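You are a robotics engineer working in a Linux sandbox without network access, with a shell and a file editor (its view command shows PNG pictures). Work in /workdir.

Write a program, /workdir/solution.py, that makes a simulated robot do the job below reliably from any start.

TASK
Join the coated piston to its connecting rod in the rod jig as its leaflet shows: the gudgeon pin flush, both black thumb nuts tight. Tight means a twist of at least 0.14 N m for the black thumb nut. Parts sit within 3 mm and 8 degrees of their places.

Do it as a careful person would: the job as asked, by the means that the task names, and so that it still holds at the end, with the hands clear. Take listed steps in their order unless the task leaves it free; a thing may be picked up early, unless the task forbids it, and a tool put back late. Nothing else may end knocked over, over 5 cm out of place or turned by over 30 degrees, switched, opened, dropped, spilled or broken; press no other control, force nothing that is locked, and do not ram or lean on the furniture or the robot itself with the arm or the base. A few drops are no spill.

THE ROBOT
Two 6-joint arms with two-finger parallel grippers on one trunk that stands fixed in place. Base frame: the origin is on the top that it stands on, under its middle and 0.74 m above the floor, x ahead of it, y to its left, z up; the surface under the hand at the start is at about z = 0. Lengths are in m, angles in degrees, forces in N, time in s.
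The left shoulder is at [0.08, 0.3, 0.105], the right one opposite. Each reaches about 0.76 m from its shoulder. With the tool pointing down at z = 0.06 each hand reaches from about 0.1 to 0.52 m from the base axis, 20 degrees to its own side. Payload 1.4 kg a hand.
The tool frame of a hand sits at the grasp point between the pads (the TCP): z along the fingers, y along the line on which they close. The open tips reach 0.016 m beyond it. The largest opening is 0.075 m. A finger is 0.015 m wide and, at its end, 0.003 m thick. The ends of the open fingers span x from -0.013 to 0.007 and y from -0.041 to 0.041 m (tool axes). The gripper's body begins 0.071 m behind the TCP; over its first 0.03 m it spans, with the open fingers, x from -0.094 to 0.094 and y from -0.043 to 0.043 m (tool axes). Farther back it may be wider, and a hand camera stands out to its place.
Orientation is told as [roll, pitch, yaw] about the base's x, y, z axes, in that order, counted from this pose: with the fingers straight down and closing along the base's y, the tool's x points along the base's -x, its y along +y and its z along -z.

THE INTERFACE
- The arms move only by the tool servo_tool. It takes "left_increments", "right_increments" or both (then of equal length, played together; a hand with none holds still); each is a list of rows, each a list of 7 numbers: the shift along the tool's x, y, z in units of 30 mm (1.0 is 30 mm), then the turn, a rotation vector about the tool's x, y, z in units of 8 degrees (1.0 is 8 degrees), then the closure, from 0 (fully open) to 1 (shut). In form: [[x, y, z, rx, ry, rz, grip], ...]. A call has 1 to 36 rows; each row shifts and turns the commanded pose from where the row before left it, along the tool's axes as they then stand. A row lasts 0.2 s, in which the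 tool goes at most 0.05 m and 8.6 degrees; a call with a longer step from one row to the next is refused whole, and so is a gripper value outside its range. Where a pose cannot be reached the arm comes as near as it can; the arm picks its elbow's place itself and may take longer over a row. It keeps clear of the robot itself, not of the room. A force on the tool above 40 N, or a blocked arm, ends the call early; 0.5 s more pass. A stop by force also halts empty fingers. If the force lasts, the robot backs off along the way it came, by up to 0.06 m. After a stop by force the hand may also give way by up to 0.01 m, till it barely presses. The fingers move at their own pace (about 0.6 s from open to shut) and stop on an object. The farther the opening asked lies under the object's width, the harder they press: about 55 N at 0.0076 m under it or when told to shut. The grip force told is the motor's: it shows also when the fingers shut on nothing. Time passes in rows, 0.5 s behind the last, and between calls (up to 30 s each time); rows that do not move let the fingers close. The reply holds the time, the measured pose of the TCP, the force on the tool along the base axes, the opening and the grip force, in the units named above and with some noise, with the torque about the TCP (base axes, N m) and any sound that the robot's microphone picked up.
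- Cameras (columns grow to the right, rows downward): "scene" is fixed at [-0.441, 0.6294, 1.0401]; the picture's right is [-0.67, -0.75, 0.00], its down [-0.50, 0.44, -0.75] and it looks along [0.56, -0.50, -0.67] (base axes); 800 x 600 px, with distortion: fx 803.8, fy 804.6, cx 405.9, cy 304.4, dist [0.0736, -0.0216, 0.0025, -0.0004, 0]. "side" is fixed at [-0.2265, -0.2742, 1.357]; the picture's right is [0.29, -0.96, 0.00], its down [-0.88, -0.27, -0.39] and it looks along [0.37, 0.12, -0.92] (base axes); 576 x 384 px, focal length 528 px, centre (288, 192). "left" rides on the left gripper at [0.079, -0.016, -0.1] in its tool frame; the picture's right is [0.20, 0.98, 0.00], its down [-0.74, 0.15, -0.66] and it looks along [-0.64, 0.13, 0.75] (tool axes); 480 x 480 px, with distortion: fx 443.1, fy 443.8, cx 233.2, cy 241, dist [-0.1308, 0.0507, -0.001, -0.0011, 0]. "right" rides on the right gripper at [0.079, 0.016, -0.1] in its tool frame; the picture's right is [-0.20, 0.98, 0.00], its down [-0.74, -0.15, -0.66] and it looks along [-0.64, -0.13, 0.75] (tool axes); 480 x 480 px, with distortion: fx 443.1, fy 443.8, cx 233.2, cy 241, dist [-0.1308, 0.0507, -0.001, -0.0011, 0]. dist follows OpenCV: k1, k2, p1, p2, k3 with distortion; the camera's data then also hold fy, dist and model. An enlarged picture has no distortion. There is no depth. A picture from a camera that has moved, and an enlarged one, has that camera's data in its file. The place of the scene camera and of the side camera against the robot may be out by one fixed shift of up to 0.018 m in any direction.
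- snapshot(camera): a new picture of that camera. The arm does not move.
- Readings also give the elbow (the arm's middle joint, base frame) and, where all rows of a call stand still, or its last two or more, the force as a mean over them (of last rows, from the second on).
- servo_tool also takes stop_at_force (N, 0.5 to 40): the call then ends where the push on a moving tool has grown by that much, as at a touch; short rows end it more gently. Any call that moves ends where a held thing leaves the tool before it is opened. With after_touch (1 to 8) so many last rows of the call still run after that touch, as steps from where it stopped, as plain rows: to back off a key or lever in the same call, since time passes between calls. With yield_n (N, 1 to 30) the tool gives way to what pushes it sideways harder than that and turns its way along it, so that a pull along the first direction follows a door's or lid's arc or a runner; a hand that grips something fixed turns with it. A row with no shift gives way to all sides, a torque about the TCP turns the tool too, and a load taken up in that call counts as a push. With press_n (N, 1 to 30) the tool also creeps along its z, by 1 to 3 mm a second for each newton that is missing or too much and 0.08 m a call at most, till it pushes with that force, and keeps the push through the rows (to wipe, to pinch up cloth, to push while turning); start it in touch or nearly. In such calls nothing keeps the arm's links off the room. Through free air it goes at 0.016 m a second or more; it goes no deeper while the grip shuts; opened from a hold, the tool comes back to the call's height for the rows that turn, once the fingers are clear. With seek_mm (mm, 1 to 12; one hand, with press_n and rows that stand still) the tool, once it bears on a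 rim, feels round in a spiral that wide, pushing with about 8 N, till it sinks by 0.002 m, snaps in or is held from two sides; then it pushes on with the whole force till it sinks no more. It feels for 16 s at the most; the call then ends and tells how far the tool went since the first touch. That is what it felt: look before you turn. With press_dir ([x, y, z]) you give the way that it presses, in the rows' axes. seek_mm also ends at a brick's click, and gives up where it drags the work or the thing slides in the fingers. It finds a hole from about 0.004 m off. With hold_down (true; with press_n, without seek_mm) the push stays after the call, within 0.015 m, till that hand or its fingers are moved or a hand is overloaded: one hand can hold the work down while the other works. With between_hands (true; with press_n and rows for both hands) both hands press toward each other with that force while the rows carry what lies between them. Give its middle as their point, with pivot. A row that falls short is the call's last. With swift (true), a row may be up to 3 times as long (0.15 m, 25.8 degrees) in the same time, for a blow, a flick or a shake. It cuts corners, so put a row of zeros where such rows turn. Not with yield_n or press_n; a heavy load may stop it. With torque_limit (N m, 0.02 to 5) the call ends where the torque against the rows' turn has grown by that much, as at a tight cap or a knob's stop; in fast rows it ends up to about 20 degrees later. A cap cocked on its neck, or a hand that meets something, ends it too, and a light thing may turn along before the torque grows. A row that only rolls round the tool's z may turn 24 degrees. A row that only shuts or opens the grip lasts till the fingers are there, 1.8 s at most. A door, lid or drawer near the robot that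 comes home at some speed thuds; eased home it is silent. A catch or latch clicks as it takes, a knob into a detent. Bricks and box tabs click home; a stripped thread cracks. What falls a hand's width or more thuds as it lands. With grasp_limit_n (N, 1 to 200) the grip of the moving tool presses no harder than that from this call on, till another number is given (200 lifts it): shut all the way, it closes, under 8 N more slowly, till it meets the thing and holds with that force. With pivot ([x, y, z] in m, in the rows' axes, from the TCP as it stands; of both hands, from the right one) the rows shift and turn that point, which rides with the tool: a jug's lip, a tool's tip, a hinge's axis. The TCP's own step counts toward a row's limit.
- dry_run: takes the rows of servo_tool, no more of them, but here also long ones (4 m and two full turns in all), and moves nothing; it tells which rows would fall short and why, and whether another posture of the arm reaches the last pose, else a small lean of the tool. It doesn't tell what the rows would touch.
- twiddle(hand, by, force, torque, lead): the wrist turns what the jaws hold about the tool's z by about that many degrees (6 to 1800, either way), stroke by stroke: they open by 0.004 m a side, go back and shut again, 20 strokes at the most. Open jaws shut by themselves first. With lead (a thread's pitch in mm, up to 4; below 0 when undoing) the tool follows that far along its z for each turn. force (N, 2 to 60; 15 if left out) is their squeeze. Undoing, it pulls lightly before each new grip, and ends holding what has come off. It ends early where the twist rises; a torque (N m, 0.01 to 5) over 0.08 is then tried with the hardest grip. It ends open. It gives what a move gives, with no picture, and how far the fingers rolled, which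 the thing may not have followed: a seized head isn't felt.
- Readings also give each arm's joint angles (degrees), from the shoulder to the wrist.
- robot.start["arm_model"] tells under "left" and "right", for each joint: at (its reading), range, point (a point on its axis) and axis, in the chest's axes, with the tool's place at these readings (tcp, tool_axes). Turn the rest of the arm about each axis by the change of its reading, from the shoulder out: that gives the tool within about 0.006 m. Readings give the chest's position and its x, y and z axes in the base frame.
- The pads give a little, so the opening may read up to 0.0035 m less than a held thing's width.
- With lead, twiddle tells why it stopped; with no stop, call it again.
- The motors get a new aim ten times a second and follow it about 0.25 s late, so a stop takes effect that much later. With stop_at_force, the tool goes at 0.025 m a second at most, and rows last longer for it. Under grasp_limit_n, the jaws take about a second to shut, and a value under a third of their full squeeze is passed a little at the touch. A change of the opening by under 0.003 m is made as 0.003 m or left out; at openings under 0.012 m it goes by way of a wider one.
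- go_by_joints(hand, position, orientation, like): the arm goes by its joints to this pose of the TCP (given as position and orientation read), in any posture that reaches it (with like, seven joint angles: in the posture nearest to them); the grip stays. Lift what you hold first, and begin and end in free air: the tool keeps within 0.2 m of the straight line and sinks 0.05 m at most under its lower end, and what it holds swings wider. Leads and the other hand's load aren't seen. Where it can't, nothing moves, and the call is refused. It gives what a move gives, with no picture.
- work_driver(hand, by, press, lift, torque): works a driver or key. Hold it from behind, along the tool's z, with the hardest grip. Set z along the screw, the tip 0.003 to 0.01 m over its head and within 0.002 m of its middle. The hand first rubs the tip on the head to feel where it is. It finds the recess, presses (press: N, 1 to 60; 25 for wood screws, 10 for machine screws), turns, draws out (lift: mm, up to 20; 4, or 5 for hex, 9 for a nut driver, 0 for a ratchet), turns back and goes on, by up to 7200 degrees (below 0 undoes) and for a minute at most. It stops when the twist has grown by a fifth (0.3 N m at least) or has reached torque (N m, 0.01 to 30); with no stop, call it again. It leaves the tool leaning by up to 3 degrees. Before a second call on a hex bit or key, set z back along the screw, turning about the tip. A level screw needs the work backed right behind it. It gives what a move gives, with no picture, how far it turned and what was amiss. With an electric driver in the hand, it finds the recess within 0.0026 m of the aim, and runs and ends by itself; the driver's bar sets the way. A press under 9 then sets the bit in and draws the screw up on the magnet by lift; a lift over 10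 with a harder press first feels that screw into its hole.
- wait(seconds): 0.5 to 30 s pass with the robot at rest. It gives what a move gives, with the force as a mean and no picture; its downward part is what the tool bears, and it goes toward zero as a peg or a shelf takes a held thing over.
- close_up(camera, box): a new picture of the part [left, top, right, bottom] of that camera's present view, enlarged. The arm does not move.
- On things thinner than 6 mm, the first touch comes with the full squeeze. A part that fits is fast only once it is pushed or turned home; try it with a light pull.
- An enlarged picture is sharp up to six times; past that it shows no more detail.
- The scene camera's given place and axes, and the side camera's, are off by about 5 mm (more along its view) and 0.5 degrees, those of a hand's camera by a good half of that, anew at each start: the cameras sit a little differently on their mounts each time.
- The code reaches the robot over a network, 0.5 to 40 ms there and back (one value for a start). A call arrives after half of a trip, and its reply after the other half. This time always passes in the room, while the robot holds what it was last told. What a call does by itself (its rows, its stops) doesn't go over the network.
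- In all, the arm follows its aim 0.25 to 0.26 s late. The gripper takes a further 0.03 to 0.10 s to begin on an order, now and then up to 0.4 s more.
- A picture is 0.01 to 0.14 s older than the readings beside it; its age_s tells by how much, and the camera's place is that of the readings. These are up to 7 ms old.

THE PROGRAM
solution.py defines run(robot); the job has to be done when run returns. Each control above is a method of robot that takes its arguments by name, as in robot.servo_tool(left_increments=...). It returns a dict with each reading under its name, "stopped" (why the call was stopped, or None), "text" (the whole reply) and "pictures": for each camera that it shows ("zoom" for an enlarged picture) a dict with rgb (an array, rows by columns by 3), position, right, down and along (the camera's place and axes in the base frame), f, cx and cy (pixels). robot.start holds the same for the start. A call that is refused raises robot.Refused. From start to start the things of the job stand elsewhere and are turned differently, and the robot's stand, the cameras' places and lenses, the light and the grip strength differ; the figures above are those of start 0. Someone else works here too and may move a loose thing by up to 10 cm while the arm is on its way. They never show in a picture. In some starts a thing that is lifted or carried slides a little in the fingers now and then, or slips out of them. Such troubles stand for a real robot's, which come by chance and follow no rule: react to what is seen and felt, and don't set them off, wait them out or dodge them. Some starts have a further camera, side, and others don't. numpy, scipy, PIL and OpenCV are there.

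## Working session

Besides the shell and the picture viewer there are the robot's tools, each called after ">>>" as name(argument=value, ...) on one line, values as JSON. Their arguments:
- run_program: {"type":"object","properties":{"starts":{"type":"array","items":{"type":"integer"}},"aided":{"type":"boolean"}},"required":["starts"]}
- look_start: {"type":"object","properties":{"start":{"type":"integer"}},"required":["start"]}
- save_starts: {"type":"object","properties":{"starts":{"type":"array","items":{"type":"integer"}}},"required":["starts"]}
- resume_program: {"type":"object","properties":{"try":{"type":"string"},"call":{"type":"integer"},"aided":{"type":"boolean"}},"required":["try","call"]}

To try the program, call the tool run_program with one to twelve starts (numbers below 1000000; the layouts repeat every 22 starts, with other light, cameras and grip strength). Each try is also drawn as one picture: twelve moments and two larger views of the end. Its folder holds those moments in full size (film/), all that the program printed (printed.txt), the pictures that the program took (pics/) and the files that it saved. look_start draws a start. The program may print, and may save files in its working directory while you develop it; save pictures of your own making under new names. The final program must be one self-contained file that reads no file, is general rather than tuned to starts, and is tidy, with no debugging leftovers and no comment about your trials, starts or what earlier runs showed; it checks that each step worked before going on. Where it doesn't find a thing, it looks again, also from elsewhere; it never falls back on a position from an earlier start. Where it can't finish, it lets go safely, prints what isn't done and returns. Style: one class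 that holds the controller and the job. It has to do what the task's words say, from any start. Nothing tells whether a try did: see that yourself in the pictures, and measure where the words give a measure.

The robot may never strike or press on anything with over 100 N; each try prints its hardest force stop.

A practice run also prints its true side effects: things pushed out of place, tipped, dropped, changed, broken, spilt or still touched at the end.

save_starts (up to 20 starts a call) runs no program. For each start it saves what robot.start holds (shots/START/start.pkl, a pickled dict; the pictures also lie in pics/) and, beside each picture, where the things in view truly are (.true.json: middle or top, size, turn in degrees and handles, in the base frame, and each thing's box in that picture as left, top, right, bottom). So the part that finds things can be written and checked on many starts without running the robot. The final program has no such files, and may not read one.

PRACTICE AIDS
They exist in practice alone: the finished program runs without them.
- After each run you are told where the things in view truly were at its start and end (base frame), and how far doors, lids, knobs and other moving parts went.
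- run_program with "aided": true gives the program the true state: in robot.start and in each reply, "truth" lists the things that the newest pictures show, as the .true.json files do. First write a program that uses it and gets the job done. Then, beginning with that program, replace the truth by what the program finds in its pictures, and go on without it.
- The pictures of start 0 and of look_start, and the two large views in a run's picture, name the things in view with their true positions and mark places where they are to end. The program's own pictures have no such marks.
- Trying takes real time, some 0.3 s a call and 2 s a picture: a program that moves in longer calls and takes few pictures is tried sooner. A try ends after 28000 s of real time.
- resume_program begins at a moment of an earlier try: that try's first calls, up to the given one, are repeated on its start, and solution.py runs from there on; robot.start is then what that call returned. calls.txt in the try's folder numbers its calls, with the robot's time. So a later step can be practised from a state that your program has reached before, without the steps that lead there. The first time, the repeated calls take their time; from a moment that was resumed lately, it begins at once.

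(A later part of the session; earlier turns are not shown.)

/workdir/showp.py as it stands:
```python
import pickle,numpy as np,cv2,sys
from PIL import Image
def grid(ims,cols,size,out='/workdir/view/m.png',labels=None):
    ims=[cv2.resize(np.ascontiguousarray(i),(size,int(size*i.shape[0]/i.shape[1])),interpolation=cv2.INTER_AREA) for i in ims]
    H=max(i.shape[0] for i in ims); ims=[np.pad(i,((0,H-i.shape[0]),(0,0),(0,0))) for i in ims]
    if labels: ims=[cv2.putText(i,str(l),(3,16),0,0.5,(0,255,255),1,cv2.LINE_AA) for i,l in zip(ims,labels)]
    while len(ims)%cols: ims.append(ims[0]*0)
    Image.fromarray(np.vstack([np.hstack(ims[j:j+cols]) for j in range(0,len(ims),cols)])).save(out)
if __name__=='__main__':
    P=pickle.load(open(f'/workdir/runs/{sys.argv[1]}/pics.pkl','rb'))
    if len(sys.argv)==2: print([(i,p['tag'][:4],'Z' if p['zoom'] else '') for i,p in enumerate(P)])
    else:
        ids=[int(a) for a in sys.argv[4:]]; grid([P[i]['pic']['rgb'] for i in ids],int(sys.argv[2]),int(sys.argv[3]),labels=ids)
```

```bash
cd /workdir && cat src/i_hands.py
```

```text
    # ------------------------------------------------------------ choosing a hold

    def ease(self, hand, tools):
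        """How readily an arm takes some poses: above the table, far from its joints' ends, with the fingers pointing
        down, and unlike those with which the present step has gone wrong."""
        margins = self.margin(hand, backward(self.arms[hand].base, tools))
        ratings = 0.2 * np.minimum(margins, 15) - np.arccos(-tools[..., 2, 2].clip(-1, 1))
        for failed in self.arms[hand].failures:
            ratings -= np.sum(tools[..., :3, :3] * failed[:3, :3], axis=(-1, -2)) > 1 + 2 * np.cos(15 * DEG)
        lowest = (tools[..., 2, :3] @ HAND_CORNERS[hand].T).min(-1) + tools[..., 2, 3]
        return np.where((margins > 2) & (lowest > 0), ratings, -np.inf)

    def rate(self, hand, tools, stop, opening, obstacles, least):
        """How well a hand gets to each of some poses at a stop and away, either backing off or by the stop's move."""
        ways = [tools] + [way for share in (1, 0.5, 0.2)
                          for way in (frame(share * stop.move) @ tools, backed(tools, share * stop.back))]
        ratings, room = self.ease(hand, np.array(ways)).min(0), np.full(len(tools), np.inf)
        for way in ways:
            left = np.isfinite(ratings) & (room > least)
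            if left.any():
                joints = backward(self.arms[hand].base, way[left])
                room[left] = np.minimum(room[left], self.clearance(hand, joints, obstacles, opening, close=True))
        return np.where(room > least, ratings + np.minimum(0.65 * room / MM, 4), -np.inf)

    def best_hold(self, hand, part, holds, stops, obstacles, beaten):
        """Of some holds on a part, the best with which a hand gets to each stop and away again, or None.

        A stop is a pose of the part, the move that it leaves by, how far the empty hand backs off, the fingers' gap to
        the part and the room that they need. Each hold is first rated as if nothing were in the way, and checked only
        when that puts it ahead."""
        alike = KINDS[part.kind].alike
        tools = np.array([stop.pose @ alike @ holds.tools[:, None] for stop in stops])
        ratings, checked = self.ease(hand, tools) + 4, np.zeros(tools.shape[:3], bool)
        while True:
            totals = holds.merits + ratings.max(2).sum(0)
            best = np.argmax(totals)
            if totals[best] <= beaten:
                return None
            turns = ratings[:, best].argmax(1)
            pending = [k for k, turn in enumerate(turns) if not checked[k, best, turn]]
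            if not pending:
                return Record(hand=hand, part=part, stops=stops, rating=totals[best], width=holds.widths[best],
                              tools=alike[turns] @ holds.tools[best])
            k = pending[-1]
            hopes = holds.merits[:, None] + ratings[k] + np.delete(ratings, k, axis=0).max(2).sum(0)[:, None]
            hopes[checked[k]] = -np.inf
            batch = np.argsort(-hopes, axis=None)[:100]
            batch = np.unravel_index(batch[hopes.flat[batch] > beaten - 1e-9], hopes.shape)
            opening = holds.widths[batch[0]].max() + 2 * stops[k].gap
            ratings[k][batch] = self.rate(hand, tools[k][batch], stops[k], opening, obstacles, stops[k].room)
            checked[k][batch] = True

    def surroundings(self, *without):
        """For each hand, what it has to keep from, but for some parts, while the other one is parked."""
        return {hand: self.obstacles(hand, 7 * MM, without, arm_bodies(other, self.arms[other].base, PARKED, WIDEST))
                for hand, other in OTHER.items()}

    def choose(self, part, holds, courses, surroundings):
        """The best hand and hold for a part, on the best of some courses of stops, or None."""
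        best = None
        for hand, stops in product(HANDS, courses):
            best = self.best_hold(hand, part, holds, stops, surroundings[hand], best.rating if best else 0) or best
        return best

    def seat(self, step, gap=0.0, mate=None):
        """Where a step's part has to go, or a gap short of that, going by where one of its mates is."""
        mate = self.placed[mate or step.gates[-1].mate]
        guide = self.placed.get(GUIDES.get(mate.kind), mate)
        axes = guide.pose @ inverse(guide.place)
        return frame(mate.pose[:3, 3] - carry(axes, mate.place[:3, 3])) @ axes @ frame(step.way * gap) @ step.place

    def table_stop(self, pose):
        return Record(pose=pose, move=EZ * LIFT, back=BACK_OFF, gap=PICK_GAP, room=ROOMS[0], step=None)

    def jig_stop(self, step, gap):
        pose = self.seat(step, gap)
        move = self.seat(step, step.run)[:3, 3] - pose[:3, 3]
        return Record(pose=pose, move=move, back=step.back, gap=RELEASE_GAP, room=ROOMS[0], step=step)

    def plan(self, part, start, goals, surroundings):
        """The best hand, hold and way to take a part from one stop to any of some in the jig, or None."""
        return self.choose(part, setting_grasps(part.kind), [[start, goal] for goal in goals], surroundings)

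    def free_poses(self, part, rests):
        """Poses in which a part could lie on a free spot of the table, the roomier and more central ones rather first."""
        cells = self.table_cells(0.17)
        bodies = [*self.room.values(), *self.trunk(), *self.things(part)]
        room = distance_field(body_points(bodies, 4 * MM), 0.1)(cells + 5 * MM * EZ) - part.shape.radius
        merits = np.minimum(room, 0.04) - 0.2 * np.linalg.norm(cells - [0.26, -0.04, 0], axis=1)
        while rests and (room > 0.012).any():
            spot = cells[np.argmax(np.where(room > 0.012, merits + self.rng.normal(0, 0.015, len(cells)), -np.inf))]
            yield on_table(part.shape, turned(EZ, self.rng.uniform(0, 360)) @ rests[self.rng.integers(len(rests))], spot)

    def plan_leg(self, part, start, poses, surroundings):
        """The best plan for moving a part to one of some poses on the table, or None. It turns by a right angle at most."""
        poses = [release_pose(part.kind, pose, start.pose) for pose in poses]
        poses = [pose for pose in poses if nearest_up(part.kind, [start.pose], pose)[2] > 0]
        for fall in FALLS.get(part.kind, [0]):
            courses = [[start, self.table_stop(frame(EZ * fall * MM) @ pose)] for pose in poses]
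            plan = self.choose(part, grasps(part.kind, True), courses, surroundings)
            if plan:
                return plan
        return None

    def plan_relay(self, part, start, goals):
        """A plan to put a part down in a handy pose, from which it can be taken to a goal; failing that, in one from which
        it can be taken to a handy pose, or at all."""
        kind, surroundings, handy, options = KINDS[part.kind], self.surroundings(part), [], []
        for pose in islice(self.free_poses(part, kind.rests * 2 + kind.rare[-1:]), 90):
            onward = self.plan(part, self.table_stop(pose), goals, surroundings)
            leg = onward and self.plan_leg(part, start, [pose], surroundings)
            handy += [pose] if onward else []
            options += [(leg.rating + 2 * onward.rating, len(options), leg)] if leg else []
            if len(options) > 4 or len(handy) > 20:
                break
        if options:
            return max(options)[2]
        for pose in islice(self.free_poses(part, kind.rests + kind.rare), 150):
            leg = self.plan_leg(part, start, [pose], surroundings)
            if leg:
                onward = self.plan_leg(part, self.table_stop(pose), handy[:6], surroundings)
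                options.append((leg.rating + 2 * onward.rating if onward else 0, len(options), leg))
            if sum(option[0] > 0 for option in options) > 2:
                break
        return max(options)[2] if options else None

    def open_up(self, part, holds, stops):
        """The best plan for getting to one of some stops, or None.

        Loose parts that are in the way are moved aside first. Where it is tight even so, the stops ask for less room."""
        courses = [[stop] for stop in stops]
        for room in ROOMS:
            for stop in stops:
                stop.room = room
            for _ in range(4):
                others = [each for each in self.loose() if each is not part and not self.in_jig(each)]
                free = self.choose(part, holds, courses, self.surroundings(part, *others))
                plan = free and self.choose(part, holds, courses, self.surroundings(part))
                if not free or (plan and plan.rating > free.rating - 2.5) or not self.move_aside(others, free):
                    break
            if plan:
                return plan
        return None

    def move_aside(self, parts, plan):
        """Moves that one of some parts away which lies nearest to the hand in a plan; tells whether there was a way to."""
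        stop, errand = plan.stops[0], self.errand
        tools = [frame(share * stop.move) @ stop.pose @ plan.tools[0] for share in (0, 1)]
        distances = cKDTree(body_points([body for tool in tools for body in hand_bodies(tool, plan.width)], 6 * MM)).query
        part = min(parts, key=lambda each: distances(carry(each.pose, each.shape.points))[0].min())
        for rests in (KINDS[part.kind].rests, KINDS[part.kind].rare):
            poses = (pose for pose in islice(self.free_poses(part, rests), 200) if distances(pose[:3, 3])[0] > 0.1)
            leg = self.plan_leg(part, self.table_stop(part.pose), islice(poses, 12), self.surroundings(part))
            if leg:
                self.pick(leg)
                self.put_down(leg.hand, leg.stops[1].pose)
                self.errand = errand
                return True
        return False

    # ------------------------------------------------------------ taking a part and putting it down

    def go(self, hand, tool):
        joints = backward(self.arms[hand].base, tool)
        if self.margin(hand, joints) < -1 or not self.travel(hand, joints):
            raise Trouble('the %s hand found no way' % hand)

    def pick(self, plan):
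        """Takes a part as planned, watching it on the way in, and lifts it."""
        hand, part, grasp, arm = plan.hand, plan.part, plan.tools[0], self.arms[plan.hand]
        self.errand = plan
        self.park(OTHER[hand])
        self.set_grip(hand, plan.width + 2 * PICK_GAP)
        self.go(hand, backed(part.pose @ grasp, BACK_OFF))
        self.unsettle(part, [2, 2, 0], [0, 0, 3])
        for length in (BACK_OFF, 18 * MM, 0):
            goal = backed(part.pose @ grasp, length)
            if length < BACK_OFF:
                self.shift(hand, backed(goal, 3 * MM * (length == 0)))
                self.settle(hand, goal, goal[:3, 3], spread(1.0 if length == 0 else 2.0, 1.2), length > 0)
            if not self.look_at(hand, part) and length:
                raise Trouble('the %s is not where it was' % part.kind)
        for tolerance in (spread(0.7, 0.8), spread(2, 1.5)):
            self.settle(hand, part.pose @ grasp, self.tool(hand)[:3, 3], tolerance, False)
        if np.linalg.norm((part.pose @ grasp - self.tool(hand))[:3, 3]) > 4 * MM:
            raise Trouble('the hand was held up on its way to the %s' % part.kind)
        self.set_grip(hand, 0, grasp_limit_n=KINDS[part.kind].squeeze)
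        hold = inverse(self.tool(hand)) @ part.pose
        pinched = carry(hold, grasp[:3, 3])
        upright = rotation(np.cross(hold[:3, :3] @ grasp[:3, 1], EY))
        hold = frame(pinched * [1, 0, 1], upright) @ frame(-pinched) @ hold
        arm.load, arm.hold, arm.width, arm.misses = part, hold @ grasp @ inverse(plan.tools[1]), plan.width, 0
        self.note(self.readings)
        self.unsettle(part, [1.5, 0.7, 1.5], [1.5, 3, 1.5], self.tool(hand)[:3, :3], anew=True)
        self.check_grip(hand)
        self.shift(hand, frame(plan.stops[0].move) @ self.tool(hand))
        self.check_grip(hand)
        self.look_at(hand, part)

    def holds(self, hand):
        return -4.5 * MM < self.arms[hand].opening - self.arms[hand].width < 3 * MM

    def check_grip(self, hand):
        if not self.holds(hand):
            raise Trouble('the %s is not in the hand' % self.arms[hand].load.kind)

    def check_hold(self, hand, step):
        """Checks that a part which has slid in the fingers can still be set in."""
        arm = self.arms[hand]
        if np.abs(pose_twist(arm.hold @ self.errand.tools[1]) / spread(2.5, 5)).max() > 1:
            obstacles, stop = self.surroundings(arm.load)[hand], self.jig_stop(step, step.drop)
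            tools = self.aim(hand, step, step.drop)[None]
            if self.rate(hand, tools, stop, arm.width + 2 * RELEASE_GAP, obstacles, 0.6 * MM)[0] == -np.inf:
                raise Trouble('the %s has slid in the fingers' % arm.load.kind)

    def carry_to(self, hand, pose):
        """Takes the held part through the air to a pose; it may slide in the fingers on the way."""
        arm = self.arms[hand]
        self.go(hand, pose @ inverse(arm.hold))
        self.check_grip(hand)
        self.unsettle(arm.load, [1, 0.2, 1], [0.5, 2, 0.5], self.tool(hand)[:3, :3])
        if self.look_at(hand, arm.load) is False and self.find_load(hand):
            self.take_bearings(hand)
            self.look_at(hand, arm.load)

    def find_load(self, hand):
        """Looks for the held part farther off, where it may have slid and swung to; tells whether it was there."""
        arm, part, tips = self.arms[hand], self.arms[hand].load, self.tool(hand) @ frame(EZ * FINGER[0][0] * MM)
        view = self.picture(hand, carry(part.pose, part.shape.middle), 2 * part.shape.radius + 0.07)
        held, shifts = inverse(tips) @ part.pose, np.array(list(product((-8, 0, 8), [0], (0, 8, 16, 24)))) * MM
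        slides = [frame(shift) @ turned(EY, angle) for shift, angle in product(shifts, (-15, 0, 15))]
        best = search(view, part.shape, tips @ slides @ held, self.things(part), LEANING, 5 * MM, 6)[0]
        slide = inverse(tips) @ best.pose @ inverse(held)
        if best.score < LEAST_SCORE + 0.1 or angle_between(slide[:3, 1], EY) > 8:
            return False
        middle, turn = carry(held, part.shape.middle), turned(EY, rotation_vector(slide)[1] / DEG)
        slide = frame((carry(slide, middle) - carry(turn, middle)) * [1, 0, 1]) @ turn
        arm.hold = inverse(self.tool(hand)) @ tips @ slide @ held
        self.note(self.readings)
        self.unsettle(part, [2, 0.5, 2], [1, 4, 1], self.tool(hand)[:3, :3], anew=True)
        return True

    def release(self, hand, back=BACK_OFF):
        """Lets go of the load and backs off."""
        arm, part = self.arms[hand], self.arms[hand].load
        self.set_grip(hand, max(arm.width, arm.opening) + 2 * RELEASE_GAP)
        arm.load = None
        self.unsettle(part, [1, 1, 2], 2, anew=True)
        self.shift(hand, backed(self.tool(hand), back), 3 * MM, False)

    def put_down(self, hand, pose):
        arm, part = self.arms[hand], self.arms[hand].load
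< truncated lines 254-464 >
...st(OTHER[hand], end, sum(worker, []), cost)

    def gauge(self, hand, part, step):
        """Finds where a nearly flush pin is in its bore, from its dark hole; tells whether a hand's camera showed that."""
        view, seat = self.enlarge(hand, part, self.mates(part)), self.seat(step)
        eye, gaps = carry(inverse(seat), view.pose[:3, 3]), np.linspace(-4.5, 4.5, 91) * MM
        ends = gaps[:, None, None] * step.way + np.sign(eye[1]) * PIN_END * MM * EY
        hole, face = (tones_at(view, carry(seat, ends + radius * MM * CIRCLE)) for radius in (3.8, 5.5))
        contrasts, slant = (face - hole).mean(1), angle_between(np.abs(eye), EY)
        if contrasts.max() < max(0.4, 1.2 * contrasts[0], 1.2 * contrasts[-1]) or not 30 < slant < 72:
            return False
        part.pose = self.seat(step, gaps[np.argmax(contrasts)])
        self.unsettle(part, 0.3, 0.5, anew=True)
        return True

    def level(self, hand, step, stance):
        """The gap that the pin has if it touches the fingertips."""
        return (self.seat(step) - self.tool(hand) @ inverse(stance))[:3, 3] @ self.inward(step)

    def push(self, hand, part, step, stance):
        """Drives the pin before the fingertips; tells whether it came nearly flush."""
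        gap, force = self.gap(part, step, PUSH_GATE), SHOVE
        for _ in range(15):
            self.watch(self.placed['piston'])
            level = self.level(hand, step, stance)
            if level < NEARLY_FLUSH + MM or force > HARDEST_SHOVE:
                break
            free, tips = level > gap + 6 * MM, (self.tool(hand) @ inverse(stance))[:3, 3]
            goal = self.seat(step, max(NEARLY_FLUSH, gap + 3 * MM if free else level - 4 * MM)) @ stance
            if not self.advance(hand, goal, tips, 2 * PUSH_GATE.fit, free, self.inward(step), force * (not free)):
                force += SHOVE
            gap = min(gap, self.level(hand, step, stance))
            part.pose = self.seat(step, gap)
            self.jostle_mates()
        return level < NEARLY_FLUSH + MM

    def tap(self, hand, part, step, stance):
        """Drives the pin on pulse by pulse, till the other hand sees its far end come flush."""
        for _ in range(30):
            self.jostle_mates()
            seen, level = self.gauge(OTHER[hand], part, step), self.level(hand, step, stance)
            gap = self.gap(part, step, PUSH_GATE) if seen else level - 0.3 * MM
            astray = self.error(hand, self.seat(step, level) @ stance, part.pose[:3, 3], 4 * PUSH_GATE.fit)
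            if gap < FLUSH / 2 or level < -3 * MM or np.linalg.norm(astray) > 1.5:
                break
            goal = self.seat(step, level - np.clip(max(gap, level - 2.5 * MM) / 2, 0.5 * MM, 1.5 * MM))
            self.settle(hand, goal @ stance, goal[:3, 3], spread((2, 0.25, 2), (2, 5, 6)), tries=1)
            part.pose = self.seat(step, min(gap, level))

    def find_pin(self, part, step):
        """Sights the pin in its bore, or gauges it if it is nearly flush; tells whether it was there."""
        if abs(self.gap(part, step, PUSH_GATE)) > 4 * MM:
            found = self.watch(part)
        else:
            found = any(self.post_gauger(hand, [], step) and self.gauge(OTHER[hand], part, step) for hand in HANDS)
        self.unsettle(part, [0, 1.5 * (not found), 0], 0, self.jig.pose[:3, :3])
        return found or self.inspect(part, PUSH_GATE)

    def push_home(self, part, ways):
        """Pushes the pin in, from whichever side it stands out, till it is flush."""
        for tolerance in np.linspace(FLUSH, 2 * FLUSH, 7):
            if not self.find_pin(part, ways[0]):
                raise Trouble('the pin was lost from sight')
            gap, step = max(((self.gap(part, step, PUSH_GATE), step) for step in ways), key=lambda each: each[0])
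            if gap < tolerance:
                return
            stop = self.jig_stop(step, 3.5 * MM)
            stop.move, stop.back, stop.gap = stop.move * (gap + 0.012) / step.run, 0, 0
            plan = self.open_up(part, pushes(), [stop])
            if not plan:
                break
            hand, stance = plan.hand, plan.tools[0]
            tools = [self.seat(step, level) @ stance for level in (0, gap + 0.012)]
            self.park(OTHER[hand])
            self.go(hand, backed(tools[1], 0.02))
            self.set_grip(hand, PUSH_OPENING)
            self.shift(hand, tools[1])
            self.post_gauger(hand, tools, step)
            if self.push(hand, part, step, stance):
                self.tap(hand, part, step, stance)
            self.shift(hand, tools[1], 3 * MM, False)
        raise Trouble('the pin could not be pushed flush')

    # ------------------------------------------------------------ the nuts

    def plan_stroke(self, part, step):
        """The hand with the longest stroke for a nut on its stud, and the tool's poses along it in its seat's axes."""
        options, rolls = [], np.array([turned(EZ, -angle) for angle in range(0, 360, 6)])
        for hand, obstacles in self.surroundings(part).items():
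            for grasp, merit in zip(NUT_GRASPS.tools, NUT_GRASPS.merits):
                stop = Record(move=EZ * (THREAD_START + 3 * MM), back=0)
                free = np.isfinite(self.rate(hand, self.seat(step) @ rolls @ grasp, stop, NUT_OPENING, obstacles, MM))
                for first in np.flatnonzero(free & ~np.roll(free, 1)):
                    count = np.argmin(np.roll(free, -first))
                    options.append((count + 4 * merit, hand, np.roll(rolls, -first, axis=0)[1:count - 1] @ grasp))
        options = [option for option in options if len(option[2]) > 5]
        if not options:
            raise Trouble('the %s cannot be turned' % step.name)
        return max(options, key=lambda option: option[0])[1:]

    def turn_nut(self, hand, tools):
        """Takes a nut, turns it through the tool's poses and lets go; tells whether it got tight on the way."""
        arm = self.arms[hand]
        self.set_grip(hand, 0, grasp_limit_n=NUT_SQUEEZE)
        held = abs(arm.opening - 19 * MM) < 3 * MM
        tight = held and not self.glide(hand, backward(arm.base, tools[1:]), False, torque_limit=TIGHT)
        tight = tight and 'torque' in str(self.readings['stopped']) and abs(arm.opening - 19 * MM) < 3 * MM
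        self.set_grip(hand, NUT_OPENING)
        if not held:
            raise Trouble('the nut is not between the fingers')
        return tight

    def straddle(self, hand, part, step, stroke):
        """Brings the open fingers down round a nut, at a pose of its stroke that can be reached from above."""
        def poses(height):
            return self.seat(step, self.gap(part, step, step.gates[0]) + height) @ stroke

        margins = self.margin(hand, backward(self.arms[hand].base, poses(OVER_NUT)))
        entry = np.argmax(np.minimum(margins, 3) + np.abs(poses(0)[:, :3, 1] @ self.jig.pose[:3, 1]))
        self.park(OTHER[hand])
        self.set_grip(hand, NUT_OPENING)
        self.go(hand, poses(OVER_NUT)[entry])
        self.post_watcher(hand, poses(0)[::3], part, part.pose, step.gates[0])
        self.watch(part)
        self.settle(hand, poses(OVER_NUT)[entry], part.pose[:3, 3], spread(1.5, 2))
        self.shift(hand, poses(3 * MM)[entry], 3 * MM, False)
        return poses(0)

    def screw_down(self, part, step):
        """Turns a nut down its stud till it is seated and has stopped two strokes in a row by its twist.

        Each stroke is aimed between the stud and the stud's place in the jig, which keeps the rod upright."""
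        hand, stroke = self.plan_stroke(part, step)
        arm, gate, lifted, stops = self.arms[hand], step.gates[0], frame(EZ * 3 * MM), 0
        tools = self.straddle(hand, part, step, stroke)
        for _ in range(STROKES):
            here = np.argmax(tools[:, :3, 0] @ self.tool(hand)[:3, 0])
            self.glide_afresh(hand, backward(arm.base, np.r_[lifted @ tools[here:0:-1], tools[:1]]))
            self.jostle_mates()
            self.unsettle(part, [0.3, 0.3, 0.6], 0.5)
            self.watch(part)
            gap = self.gap(part, step, gate)
            if not self.entered(part, step):
                break
            seat = self.seat(step, gap, 'jig')
            seat[:3, 3] += (self.seat(step, gap) - seat)[:3, 3] * [0.5, 0.5, 1]
            tools = seat @ stroke
            self.settle(hand, tools[0], carry(seat, part.shape.middle), spread(1.2, 1.5), False, 8)
            if np.linalg.norm((tools[0] - self.tool(hand))[:3, 3]) > 6 * MM:
                raise Trouble('the hand was held up at the %s' % step.name)
            stops = stops + 1 if self.turn_nut(hand, tools) and gap < 1.5 * MM else 0
            if stops == 2:
                return self.shift(hand, lifted @ self.tool(hand), 3 * MM, False)
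        raise Trouble('the %s did not get tight' % step.name)

    # ------------------------------------------------------------ the steps

    def loose(self, kind=None):
        return [part for part in self.parts if kind in (None, part.kind) and part.place is None and part.pose is not None]

    def plan_pick(self, parts, goals):
        """A plan to take one of some parts to a goal, or else by way of the table, or None."""
        plans = [self.plan(part, self.table_stop(part.pose), goals, self.surroundings(part)) for part in parts]
        for part in parts:
            start = self.table_stop(part.pose)
            if not any(plans) and self.open_up(part, grasps(part.kind, True), [start]):
                plans = [self.plan(part, start, goals, self.surroundings(part)) or self.plan_relay(part, start, goals)]
        return max(filter(None, plans), key=lambda plan: plan.rating, default=None)

    def fetch(self, ways):
        """Takes a part for a step in a hold that it can be set in with: one that lies in the jig, or the right way up."""
        kind, goals = ways[0].kind, [self.jig_stop(step, step.drop) for step in ways]
        if any(part.kind == kind for part in self.missing()):
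            raise Trouble('a %s was not found' % kind)
        merits = [3 * self.in_jig(part) + nearest_up(kind, [ways[0].place], part.pose)[2] for part in self.loose(kind)]
        parts = [part for part, merit in zip(self.loose(kind), merits) if merit > max(merits) - 0.5]
        self.errand = Record(part=parts[0], stops=[], tools=[])
        if self.open_up(parts[0], setting_grasps(kind), goals):
            for plan in islice(iter(lambda: self.plan_pick(parts, goals), None), LEGS):
                self.pick(plan)
                if plan.stops[1].step:
                    return plan
                self.put_down(plan.hand, plan.stops[1].pose)
        raise Trouble('no way was found to take the %s' % ways[0].name)

    def in_jig(self, part, pose=None):
        x, y, z = carry(inverse(self.jig.pose) @ (part.pose if pose is None else pose), part.shape.middle)
        return abs(x) < 0.045 and abs(y) < 0.03 + 0.05 * (z > 0.035)

    def entered(self, part, step):
        """Tells whether a part is in its place, or, if it is the pin or a nut, on its way there."""
        gap = self.gap(part, step, step.gates[-1])
        if part.kind == 'nut':
            aside = np.linalg.norm(part.pose[:3, 3] - self.seat(step, max(gap, 0))[:3, 3])
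            return gap < STUD_GATE.contact and aside < 4 * MM
        return self.sits(part, step, np.clip(gap, 0, 40 * MM) * (part.kind == 'pin'))

    def attempt(self, ways):
        begun = [(part, step) for part, step in product(self.loose(ways[0].kind), ways) if self.entered(part, step)]
        if begun:
            part, step = begun[0]
            self.errand = Record(part=part, stops=[], tools=[])
        else:
            plan = self.fetch(ways)
            part, step = plan.part, plan.stops[1].step
            self.carry_to(plan.hand, self.seat(step, step.run))
            self.set_in(plan.hand, step)
        if part.kind == 'pin':
            self.push_home(part, ways)
        if part.kind == 'nut':
            self.screw_down(part, step)
        self.confirm(part, step)

    def empty_hands(self):
        """Puts back what a hand still holds, with the other one out of its way, and parks both."""
        for hand in sorted(HANDS, key=lambda hand: self.arms[hand].load is not None):
            arm = self.arms[hand]
            if arm.load and self.holds(hand):
                step = self.errand.stops[1].step
                if step and self.in_jig(arm.load):
                    out = self.seat(step, step.run) - self.seat(step, self.gap(arm.load, step, step.gates[-1]))
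                    self.shift(hand, frame(out[:3, 3]) @ self.tool(hand), 3 * MM, False)
                self.park(OTHER[hand])
                self.lay_down(hand)
            elif arm.load:
                self.release(hand)
            elif self.clearance(hand, self.joints(hand)[None], self.obstacles(hand), arm.opening)[0] < 5 * MM:
                self.shift(hand, backed(self.tool(hand), BACK_OFF), 3 * MM, False)
            self.park(hand)
        for hand in HANDS:
            self.park(hand)

    def shows_at(self, part, pose, step):
        """Tells whether a part can be seen at about some pose in the jig; if not, it counts as missing."""
        part.pose = pose
        self.unsettle(part, 2, 3, anew=True)
        if not self.inspect(part, step.gates[-1]):
            part.pose = None
        for hand in HANDS:
            self.park(hand)
        return part.pose is not None

    def regroup(self, ways):
        """After a mishap: empties the hands and finds the part that was being handled anew.

        It is looked for where it was last, then on the table, and then in its place, into which it may have fallen."""
        self.empty_hands()
        errand = self.errand
        if not errand or errand.part.place is not None:
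            return self.recover()
        for stop, tool in zip(errand.stops, errand.tools):
            self.arms[errand.hand].failures.append(stop.pose @ tool)
        part, last = errand.part, errand.last if errand.part.pose is None else errand.part.pose
        self.errand = Record(part=part, last=last, stops=[], tools=[])
        inside, part.pose = self.in_jig(part, last), None
        if not (inside and self.shows_at(part, last, ways[0])):
            self.recover(last[:3, 3])
        if inside and part.pose is None and part.kind != 'pin':
            self.shows_at(part, self.seat(ways[0]), ways[0])

    def do(self, ways):
        """Carries out a step, starting afresh where something goes wrong; tells whether it is done."""
        self.errand = None
        for arm in self.arms.values():
            arm.failures = []
        for attempt in range(ATTEMPTS):
            try:
                if attempt:
                    self.regroup(ways)
                self.attempt(ways)
                return True
            except self.mishaps as trouble:
                print('At the %s: %s.' % (ways[0].name, trouble))
        return False
```

```bash
cd /workdir && sed -n 1,150p src/f_move.py
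```

```text
# ---------------------------------------------------------------- the job

class Trouble(Exception):
    """A step did not work."""


class PistonJob:
    def __init__(self, robot):
        self.robot, self.mishaps = robot, (Trouble, robot.Refused, ValueError)
        self.rng = np.random.default_rng(0)
        self.doubt = np.zeros((0, 0))
        self.arms = {hand: Record(slot=self.allot(ARM_DOUBT), errors=np.zeros(21), base=ARM_BASE[hand], command=None,
                                  grip=0.0, load=None, hold=None, misses=0, failures=[], sag=np.zeros(6), sides=np.zeros(6),
                                  breaks=np.array([BREAKS, BREAKS]))
                     for hand in HANDS}
        self.jig, *self.parts = (Record(slot=self.allot([0] * 6), kind=kind, shape=shape, pose=None, place=None)
                                 for kind, shape in [('jig', JIG)] + [(kind, SHAPES[kind]) for kind in PARTS])
        self.jig.place = np.eye(4)
        for thing in [self.jig, *self.parts]:
            thing.biases = {hand: Record(slot=self.allot([1] * 6), value=np.zeros(6), sight=EZ, count=1) for hand in HANDS}
        self.placed = {'jig': self.jig}
        self.room, self.wood, self.lenses, self.hunches, self.tray_shown = {}, {}, {}, [], 0
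        self.errand = None
        self.note(robot.start)
        for hand, arm in self.arms.items():
            arm.sighted = arm.read
            arm.given_mount = arm.mount = self.find_mount(hand)

    # ------------------------------------------------------------ readings and rows

    def note(self, reply):
        self.readings = reply
        for hand, arm in self.arms.items():
            arm.read = read_joints(reply, hand)
            arm.opening = reply[hand + '_grip_width']
            if arm.load:
                arm.load.pose = self.tool(hand) @ arm.hold
        return reply

    def joints(self, hand):
        return self.arms[hand].read + self.offsets(hand)

    def offsets(self, hand):
        arm = self.arms[hand]
        return arm.errors[OFFSETS] + arm.errors[PLAY] - BACKLASH * arm.sides

    def margin(self, hand, joints):
        return joint_margin(joints - self.offsets(hand))

    def tool(self, hand):
        return forward(self.arms[hand].base, self.joints(hand))

    def anchor(self, hand):
        """Makes sure that the commanded pose, from which rows count, is known."""
        arm = self.arms[hand]
        if arm.command is None:
            aim = np.clip(arm.read + self.sag(hand, self.joints(hand)), JOINT_LOW, JOINT_HIGH)
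            tool = forward(ARM_BASE[hand], aim)
            orientation = Rotation.from_matrix(tool[:3, :3] @ DOWN).as_euler('xyz', degrees=True)
            with suppress(self.robot.Refused):
                self.note(self.robot.go_by_joints(hand=hand, position=tool[:3, 3].tolist(), orientation=orientation.tolist(),
                                                  like=list(self.readings[hand + '_joint angles'])))
            arm.command = aim

    def rows(self, hand, start, aims):
        tools = forward(ARM_BASE[hand], np.array([start, *aims]))
        steps = inverse(tools[:-1]) @ tools[1:]
        return [[*(step[:3, 3] / 0.03).tolist(), *(rotation_vector(step) / DEG / 8).tolist(), self.arms[hand].grip]
                for step in steps]

    def play(self, hand, aims, **options):
        """Sends the arm through joint aims, given as readings; tells whether it ran them all."""
        arm = self.arms[hand]
        self.anchor(hand)
        path = [arm.command]
        for aim in np.clip(aims, JOINT_LOW, JOINT_HIGH):
            step = np.abs(self.rows(hand, path[-1], [aim])[0][:6])
            count = int(max(np.linalg.norm(step[:3]) / 1.5, np.linalg.norm(step[3:]))) + 1
            path += list(np.linspace(path[-1], aim, count + 1)[1:])
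        for first in range(1, len(path), 36):
            aims = path[first:first + 36]
            reply = self.note(self.robot.servo_tool(**{hand + '_increments': self.rows(hand, arm.command, aims)}, **options))
            arm.command = aims[-1]
            if reply['stopped'] or any('out of reach' in key for key in reply):
                arm.command = None
                return False
        return True

    def sag(self, hand, joints):
        """How much an arm's aims have to lie beyond where it is to rest: what its load needs and what has been learnt."""
        arm = self.arms[hand]
        if not arm.load:
            return arm.sag
        middle = carry(forward(arm.base, joints) @ arm.hold, arm.load.shape.middle)
        return arm.sag + KINDS[arm.load.kind].weight * joint_effects(arm.base, joints, middle)[2] / STIFFNESS

    def glide(self, hand, path, free=True, push=0, **options):
        """Follows a row of joint angles, leading each joint by its friction and a push; in free air it learns their sag."""
        arm, aims = self.arms[hand], []
        last = self.joints(hand)
        for joints in path:
            moving = np.abs(joints - last) > 0.08 * DEG
            arm.sides, last = np.where(moving, np.sign(joints - last), arm.sides), np.where(moving, joints, last)
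            trailing = np.abs(path[-1] - last) > 0.08 * DEG
            rest = joints - self.offsets(hand) + self.sag(hand, joints)
            aims.append(rest + push + arm.sides * np.where(moving | trailing, LAG, PRELOAD))
        goal = path[-1] - self.offsets(hand)
        if not self.play(hand, [*aims, aims[-1], aims[-1], rest + arm.sides * PRELOAD], **options):
            return False
        learning = 0.4 * moving * (free | (BREAKS == 0) & (len(path) == 1) & ~np.any(push))
        arm.sag = np.clip(arm.sag + learning * np.clip(goal - arm.read, -DEG, DEG), -MOST_SAG, MOST_SAG)
        return True

    def glide_afresh(self, hand, path):
        """Glides from a newly set command, so that the small errors of many rows don't add up."""
        self.arms[hand].command = None
        return self.glide(hand, path)

    def pulse(self, hand, wanted):
        """Breaks some joints loose for one small step, and learns from it how large a pulse that takes."""
        arm = self.arms[hand]
        self.anchor(hand)
        before, sign, which = arm.read, np.sign(wanted), ((wanted < 0).astype(int), np.arange(6))
        rest = np.where(BREAKS, before + self.sag(hand, self.joints(hand)), arm.command)
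        excess = wanted / PULSE_GAIN / np.hypot(1, PULSE_GROWTH * wanted)
        done = self.play(hand, [rest + sign * arm.breaks[which] + excess, rest + wanted / 2])
        moved = sign * (arm.read - before)
        least = np.where(moved < 0.04 * DEG, 0.1, -0.15) * BREAKS
        change = np.clip(0.5 * (np.abs(wanted) - moved) / PULSE_GAIN, least, 0.3 * BREAKS)
        arm.breaks[which] = np.clip(arm.breaks[which] + change * np.abs(sign), 0, 2.5 * BREAKS)
        return done

    def error(self, hand, goal, point, tolerance):
        """How far a point of the tool is from where a pose has it, in tolerances along and about the jig's axes."""
        return self.scales(tolerance) @ gap_at(point, self.tool(hand), goal)

    def scales(self, tolerance):
        return block_diag(*[self.jig.pose[:3, :3].T] * 2) / tolerance[:, None]

    def settle(self, hand, goal, point, tolerance, free=True, tries=20):
        """Brings the tool to a pose by pulses; tells whether it got there. It gives up where longer steps fall short."""
        arm, held_up = self.arms[hand], 0
        learnt = arm.breaks.copy(), arm.sag
        for _ in range(tries):
            gap, start = self.error(hand, goal, point, tolerance), self.joints(hand)
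            if np.linalg.norm(gap) < 1 or held_up > 2 * free:
                break
            wanted = steadiest_move(self.scales(tolerance) @ joint_effects(arm.base, start, point), gap)
```

```bash
cd /workdir && cat off.py sub.py t43.py | head -120; cat build.sh; cat dev8.py | head -60
```

```text
# offline access to a checkpoint: from off import *; j=ck(14,0,'survey')
import sys; sys.path.insert(0,'/workdir')
from solution import *
from showp import grid
import solution
solution.LOG=sys.stdout
def rundir(run,start): return glob.glob('/workdir/runs/%03d_start%d*'%(run,start))[0] if not glob.glob('/workdir/runs/%03d_start%d'%(run,start)) else '/workdir/runs/%03d_start%d'%(run,start)
def ck(run,start,name):
    d=UK(open(rundir(run,start)+'/ck_%s.pkl'%name,'rb')).load(); s=Dev.__new__(Dev); vars(s).update(d['job']); s.patch()
    for a in s.arms.values():
        if not hasattr(a,'sag'): a.sag=np.zeros(6); a.sides=np.zeros(6); a.breaks=np.array([BREAKS,BREAKS])
    return s
def getview(run,start,n):
    d=UK(open(rundir(run,start)+'/v/%03d.pkl'%n,'rb')).load(); v=Record(**d); v.rgb=cv2.imdecode(d['png'],1); v.tones=cv2.GaussianBlur(np.log(v.rgb.astype(np.float32)+25),(0,0),.8); v.responses={}; return v
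def draw(v,plain=False,spacing=7):
    img=v.rgb.copy()
    if not plain:
        B=[(sh,v.pose@T) for k,r,s,sh,T in v.drawn]
        for (k,r,s,sh,T),b in zip(v.drawn,B):
            P,A=visible_edges(v,[b],[x for x in v.things if not(x[0] is sh and np.linalg.norm(x[1][:3,3]-b[1][:3,3])<.01 and angle_between(x[1][:3,2],b[1][:3,2])<90)],spacing)
            for u,w in project(v,P): cv2.circle(img,(int(u*16),int(w*16)),12,(0,255,0) if r else (255,0,0),-1,cv2.LINE_AA,4)
    return img
if __name__=='__main__':
    a=sys.argv; plain='-p' in a; a=[x for x in a if x!='-p']; run,cols,size=map(int,a[1:4]); ims=[];lab=[]
    for x in a[4:]:
        st,ns=x.split(':')
        for n in ns.split(','): ims.append(draw(getview(run,int(st),int(n)),plain)); lab.append('%s:%s'%(st,n))
    grid(ims,cols,size,labels=lab)
def sub(f,a,b):
    f='/workdir/'+(f if '.' in f else 'src/'+f+'.py'); s=open(f).read(); assert s.count(a)>=1,(f,a); open(f,'w').write(s.replace(a,b))
def cut(f,a,b,new):
    f='/workdir/'+(f if '.' in f else 'src/'+f+'.py'); s=open(f).read(); i=s.index(a); j=s.index(b,i+1) if b else len(s); open(f,'w').write(s[:i]+new+s[j:])
from off import *
solution.LOG=open('/dev/null','w')
for x in sys.argv[1:]:
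    run,st=map(int,x.split(':')); j=ck(run,st,'survey'); j.errand=None; out=[]; t0=time.time()
    for a in j.arms.values(): a.read=PARKED.copy()
    j.room.setdefault('tray',(TRAY,j.jig.pose@frame((-.08,-.2,0))))
    if j.room["leaflet"][0] is LEAFLET: j.room["leaflet"]=(LEAFLET_ROOM,j.room["leaflet"][1])
    def pick(p): out.append('%s%s %s%.0f'%(p.part.kind,'' if p.stops[1].step else '~',p.hand[0],p.rating)+''.join('(%.1f)'%(s.room*1e3) for s in p.stops if s.room<ROOMS[0])); j.arms[p.hand].load=None; j.errand=p
    def put_down(h,pose): q=j.errand.part; q.pose=tipped(q.kind,pose,KINDS[q.kind].rests+KINDS[q.kind].rare,28)
    j.pick=pick; j.put_down=put_down
    for ways in STEPS:
        try: p=j.fetch(ways); q=p.part
        except Trouble as e: out.append('!!'+str(e)); q=(j.loose(ways[0].kind) or [p for p in j.missing() if p.kind==ways[0].kind])[0]
        q.pose=j.seat(ways[0])
        if q.kind=='pin':
          for step in ways:
            stop=j.jig_stop(step,3.5*MM); stop.move,stop.back,stop.gap=stop.move*.032/step.run,0,0
            p=j.open_up(q,pushes(),[stop]); out.append('push '+(p and '%s%.0f'%(p.hand[0],p.rating) or '!!'))
        q.place=ways[0].place; j.placed[ways[0].name]=q
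    print(x,', '.join(out),'%.0fs'%(time.time()-t0),flush=True)
#!/bin/bash
# usage: build.sh [dev tail file]
cd /workdir
if [ -n "$1" ]; then T="devtail.py $1"; else T=src/z_run.py; fi
cat src/a_*.py src/b_arm.py src/b_models.py src/b_things.py src/c_vision.py src/c_find.py src/[d-y]_*.py $T > solution.py; python -c "import solution"
class Dev8(Dev):
    def survey(s):
        super().survey(); log('missing',[p.kind for p in s.missing()],list(s.room),s.room['leaflet'][0] is LEAFLET_ROOM); s.save('survey')
    def do(s,ways):
        ok=super().do(ways); log('STEP',ways[0].name,ok,'t',s.readings['time_s'],s.state()); s.save(ways[0].name); return ok
    def go_over(s,ways): s.step=ways[0]; s.gate=None; log('GOOVER'); return super().go_over(ways)
@guarded
def run(robot,box):
    j=Dev8(Proxy(robot)); box.append(j); j.run()
```

```bash
cd /workdir && sed -n 150,297p src/f_move.py; cat src/j_job.py src/z_run.py
```

```text
            wanted = steadiest_move(self.scales(tolerance) @ joint_effects(arm.base, start, point), gap)
            if np.abs(wanted).max() > DEG or np.abs(wanted[BREAKS == 0]).max() > 0.15 * DEG:
                wanted *= np.abs(wanted) > BREAKS / 3
                held_up += 3 * (not self.glide(hand, [start + wanted], free))
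                held_up += np.abs(start + wanted - self.joints(hand)).max() > 0.8 * DEG
            else:
                held_up += 3 * (not self.pulse(hand, wanted * (BREAKS > 0)))
        there = np.linalg.norm(self.error(hand, goal, point, tolerance)) < 1
        if not there and (held_up > 2 or not free):
            arm.breaks, arm.sag = learnt
        return there

    def advance(self, hand, goal, point, tolerance, free, way, force):
        """Takes a short step along a way, with a force added if it sticks; tells whether the tool came on."""
        def left():
            return gap_at(point, self.tool(hand), goal)[:3] @ way

        enough = max(1.2 * MM, left() - MM)
        self.settle(hand, goal, point, tolerance, free, 16 if free else 8)
        if left() > enough and force:
            push = force * way @ joint_effects(self.arms[hand].base, self.joints(hand), point)[:3] / STIFFNESS
            self.shift(hand, goal, 8 * MM, False, push)
        return left() < enough

    def straight(self, hand, goal, length):
        """Tool poses on the straight line to a goal, about a length apart."""
        start = self.tool(hand)
        twist = pose_twist(inverse(start) @ goal)
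        count = int(np.linalg.norm(twist * FINE_WEIGHTS) / length) + 1
        return np.array([start @ twist_pose(twist * k / count) for k in range(1, count + 1)])

    def shift(self, hand, goal, length=4 * MM, free=True, push=0):
        """Glides on a straight line to a pose of the tool, about a length a row."""
        path = backward(self.arms[hand].base, self.straight(hand, goal, length))
        return (self.margin(hand, path) > -3).all() and self.glide(hand, path, free, push)

    def set_grip(self, hand, opening, **options):
        arm = self.arms[hand]
        self.anchor(hand)
        arm.grip = float(np.clip(1 - opening / WIDEST, 0, 1))
        self.play(hand, [arm.command] * 3, **options)

    # ------------------------------------------------------------ keeping clear

    def bodies(self, hand):
        arm = self.arms[hand]
        return arm_bodies(hand, arm.base, self.joints(hand), arm.opening)

    def trunk(self):
        shift = np.mean([arm.errors[SHIFT] for arm in self.arms.values()], axis=0)
        return [(MAST, frame(shift))] + [(BASE_PLATE, arm.base) for arm in self.arms.values()]

    def things(self, *without):
        """The jig and the parts, as far as they have been found, as bodies."""
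        return [(thing.shape, thing.pose) for thing in [self.jig, *self.parts]
                if thing.pose is not None and not any(thing is other for other in without)]

    def obstacles(self, hand, limit=0.03, without=(), others=None):
        """The distance field of what a hand keeps from; others stand for the other arm. The robot shies from itself."""
        mast, *plates = self.trunk()
        things = [*self.room.values(), *plates, *self.things(self.arms[hand].load, *without)]
        robot = [mast, *(self.bodies(OTHER[hand]) if others is None else others)]
        fields = (distance_field(body_points(things, 2 * MM), limit),
                  distance_field(body_points(robot, 10 * MM), limit, SHYNESS))
        return lambda points, caution: np.minimum(*(field(points, caution) for field in fields))

    def clearance(self, hand, joints, obstacles, opening, close=False):
        """For each set of joint angles, how far the arm keeps from obstacles, the table and itself.

        Close to the work, the load is left out, the fingertips may come nearer to the table, and the room counts the
        less the farther it is from them."""
        arm = self.arms[hand]
        frames = link_frames(arm.base, np.nan_to_num(joints))
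        bodies = hand_bodies(np.eye(4), opening) + [(CAMERA_BODY[hand], np.eye(4))]
        links = np.concatenate([carry(frames[k], points) for k, points in LINK_POINTS.items()], axis=1)
        if close:
            fine, coarse = body_points(bodies[:2], 3 * MM), body_points(bodies[:2], 4.5 * MM)
            groups = [(fine[fine[:, 2] > -8 * MM], 1), (coarse[coarse[:, 2] < -8 * MM], 1.6),
                      (body_points(bodies[2:], 8 * MM), 2.5)]
        else:
            bodies += [(arm.load.shape, arm.hold)] if arm.load else []
            groups = [(body_points(bodies, 14 * MM), 1)]
        room = [np.linalg.norm(frames[4][:, :2, 3] - arm.base[:2, 3], axis=1) - 0.07]
        groups = [(carry(frames[-1], points), caution) for points, caution in groups]
        for points, caution in groups + [(links, 1 + 4 * close)]:
            room += [obstacles(points, caution).min(1), (points[..., 2].min(1) + close * 1.7 * MM) / caution]
        for link, length, radius in ((0, 0.14, 0.06), (1, 0.29, 0.055)):
            local = carry(inverse(frames[link]) @ frames[-1], body_points(bodies, 0.03))
            local[..., 2] -= np.clip(local[..., 2], 0, length)
            room.append(np.linalg.norm(local, axis=2).min(1) - radius)
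        return np.min(room, axis=0)

    def route(self, hand, goal, margin):
        """A clear way through the air to some joint angles, as joint angles in short steps, or None."""
        start, opening, obstacles = self.joints(hand), self.arms[hand].opening, self.obstacles(hand)
        ends = np.array([start, goal])
        room = self.clearance(hand, ends, obstacles, opening)
        tight = room - 0.2 * np.abs(room) - MM

        def clear(joints):
            away = np.abs((joints[:, None] - ends) * LEVERS).sum(2)
            needed = np.minimum((tight + 0.1 * away).min(1), margin)
            return (self.clearance(hand, joints, obstacles, opening) >= needed)

        nodes, refused = ends, []
        for spread in (0, 8, 15, 25, 40):
            shares = self.rng.choice([0, 0, 0.25, 0.5, 0.75, 1, 1], (4 * spread, 1))
            lifts = self.rng.uniform(0, 1, (4 * spread, 6)) * [0, -1.5, -1, 1, 0, 0]
            new = start + shares * (goal - start) + spread * DEG * (lifts + self.rng.normal(0, 0.5, lifts.shape))
            new = new[self.margin(hand, new) > 2]
            nodes = np.r_[nodes, new[clear(new)]] if len(new) else nodes
            lengths = np.linalg.norm((nodes[:, None] - nodes) * LEVERS, axis=2) + 0.01
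            for _ in range(60):
                for a, b in refused:
                    lengths[a, b] = lengths[b, a] = 0
                before = dijkstra(lengths, indices=1, return_predecessors=True)[1]
                if before[0] < 0:
                    break
                legs, a = {}, 0
                while a != 1:
                    legs[a, before[a]] = joint_steps(nodes[a], nodes[before[a]], 0.02)
                    a = before[a]
                blocked = [leg for leg, steps in legs.items() if not clear(steps).all()]
                if not blocked:
                    return np.concatenate([joint_steps(nodes[a], nodes[b], 0.06) for a, b in legs])
                refused += blocked
        return None

    def travel(self, hand, goal):
        if np.abs(goal - self.joints(hand)).max() < 1.5 * DEG:
            return True
        for margin in (0.025, 0.025, 0.015, 0.008):
            path = self.route(hand, goal, margin)
            if path is not None and self.glide_afresh(hand, path):
                return True
        return False

    def viewpoints(self, hand, point, distances, elevations, count=1500, others=None):
        """Joint angles from which the hand's camera has a point in clear view, above the fingers."""
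        arm = self.arms[hand]
        angles = np.c_[self.rng.uniform(-180, 180, count), 90 - self.rng.uniform(*elevations, count),
                       self.rng.uniform(-180, 180, count)]
        cameras = np.tile(np.eye(4), (count, 1, 1))
        cameras[:, :3, :3] = Rotation.from_euler('ZYZ', angles, degrees=True).as_matrix() @ DOWN
        cameras[:, :3, 3] = point - cameras[:, :3, 2] * self.rng.uniform(*distances, (count, 1))
        joints = backward(arm.base, cameras @ turned(EX, -11) @ inverse(arm.mount))
        joints = joints[self.margin(hand, joints) > 5]
        return joints[self.clearance(hand, joints, self.obstacles(hand, others=others), arm.opening) > 0.025]

    def go_over(self, ways):
        """Looks again at a step that is done, and mends it if later work has disturbed it; tells whether it holds."""
        part = self.placed.pop(ways[0].name)
        self.jostle(part, 0.5)
        part.place = None
        self.inspect(part, ways[0].gates[-1])
        return self.do(ways)

    def let_go(self):
        for _ in range(ATTEMPTS):
            try:
                return self.empty_hands()
            except self.mishaps as trouble:
                print('In letting go: %s.' % trouble)

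    def run(self):
        """Carries out the leaflet's steps in order, then goes over the first nut and the pin once more."""
        steps = {ways[0].name: ways for ways in STEPS}
        tasks = [(self.do, ways) for ways in STEPS] + [(self.go_over, steps[name]) for name in ('near nut', 'gudgeon pin')]
        try:
            self.survey()
            while tasks and tasks[0][0](tasks[0][1]):
                tasks.pop(0)
        except self.mishaps as trouble:
            print('Giving up: %s.' % trouble)
        self.let_go()
        left = ', '.join(dict.fromkeys(ways[0].name for _, ways in tasks))
        print('Not done: %s.' % left if left else 'The piston is on its rod: the pin is flush and both nuts are tight.')


def run(robot):
    PistonJob(robot).run()
```

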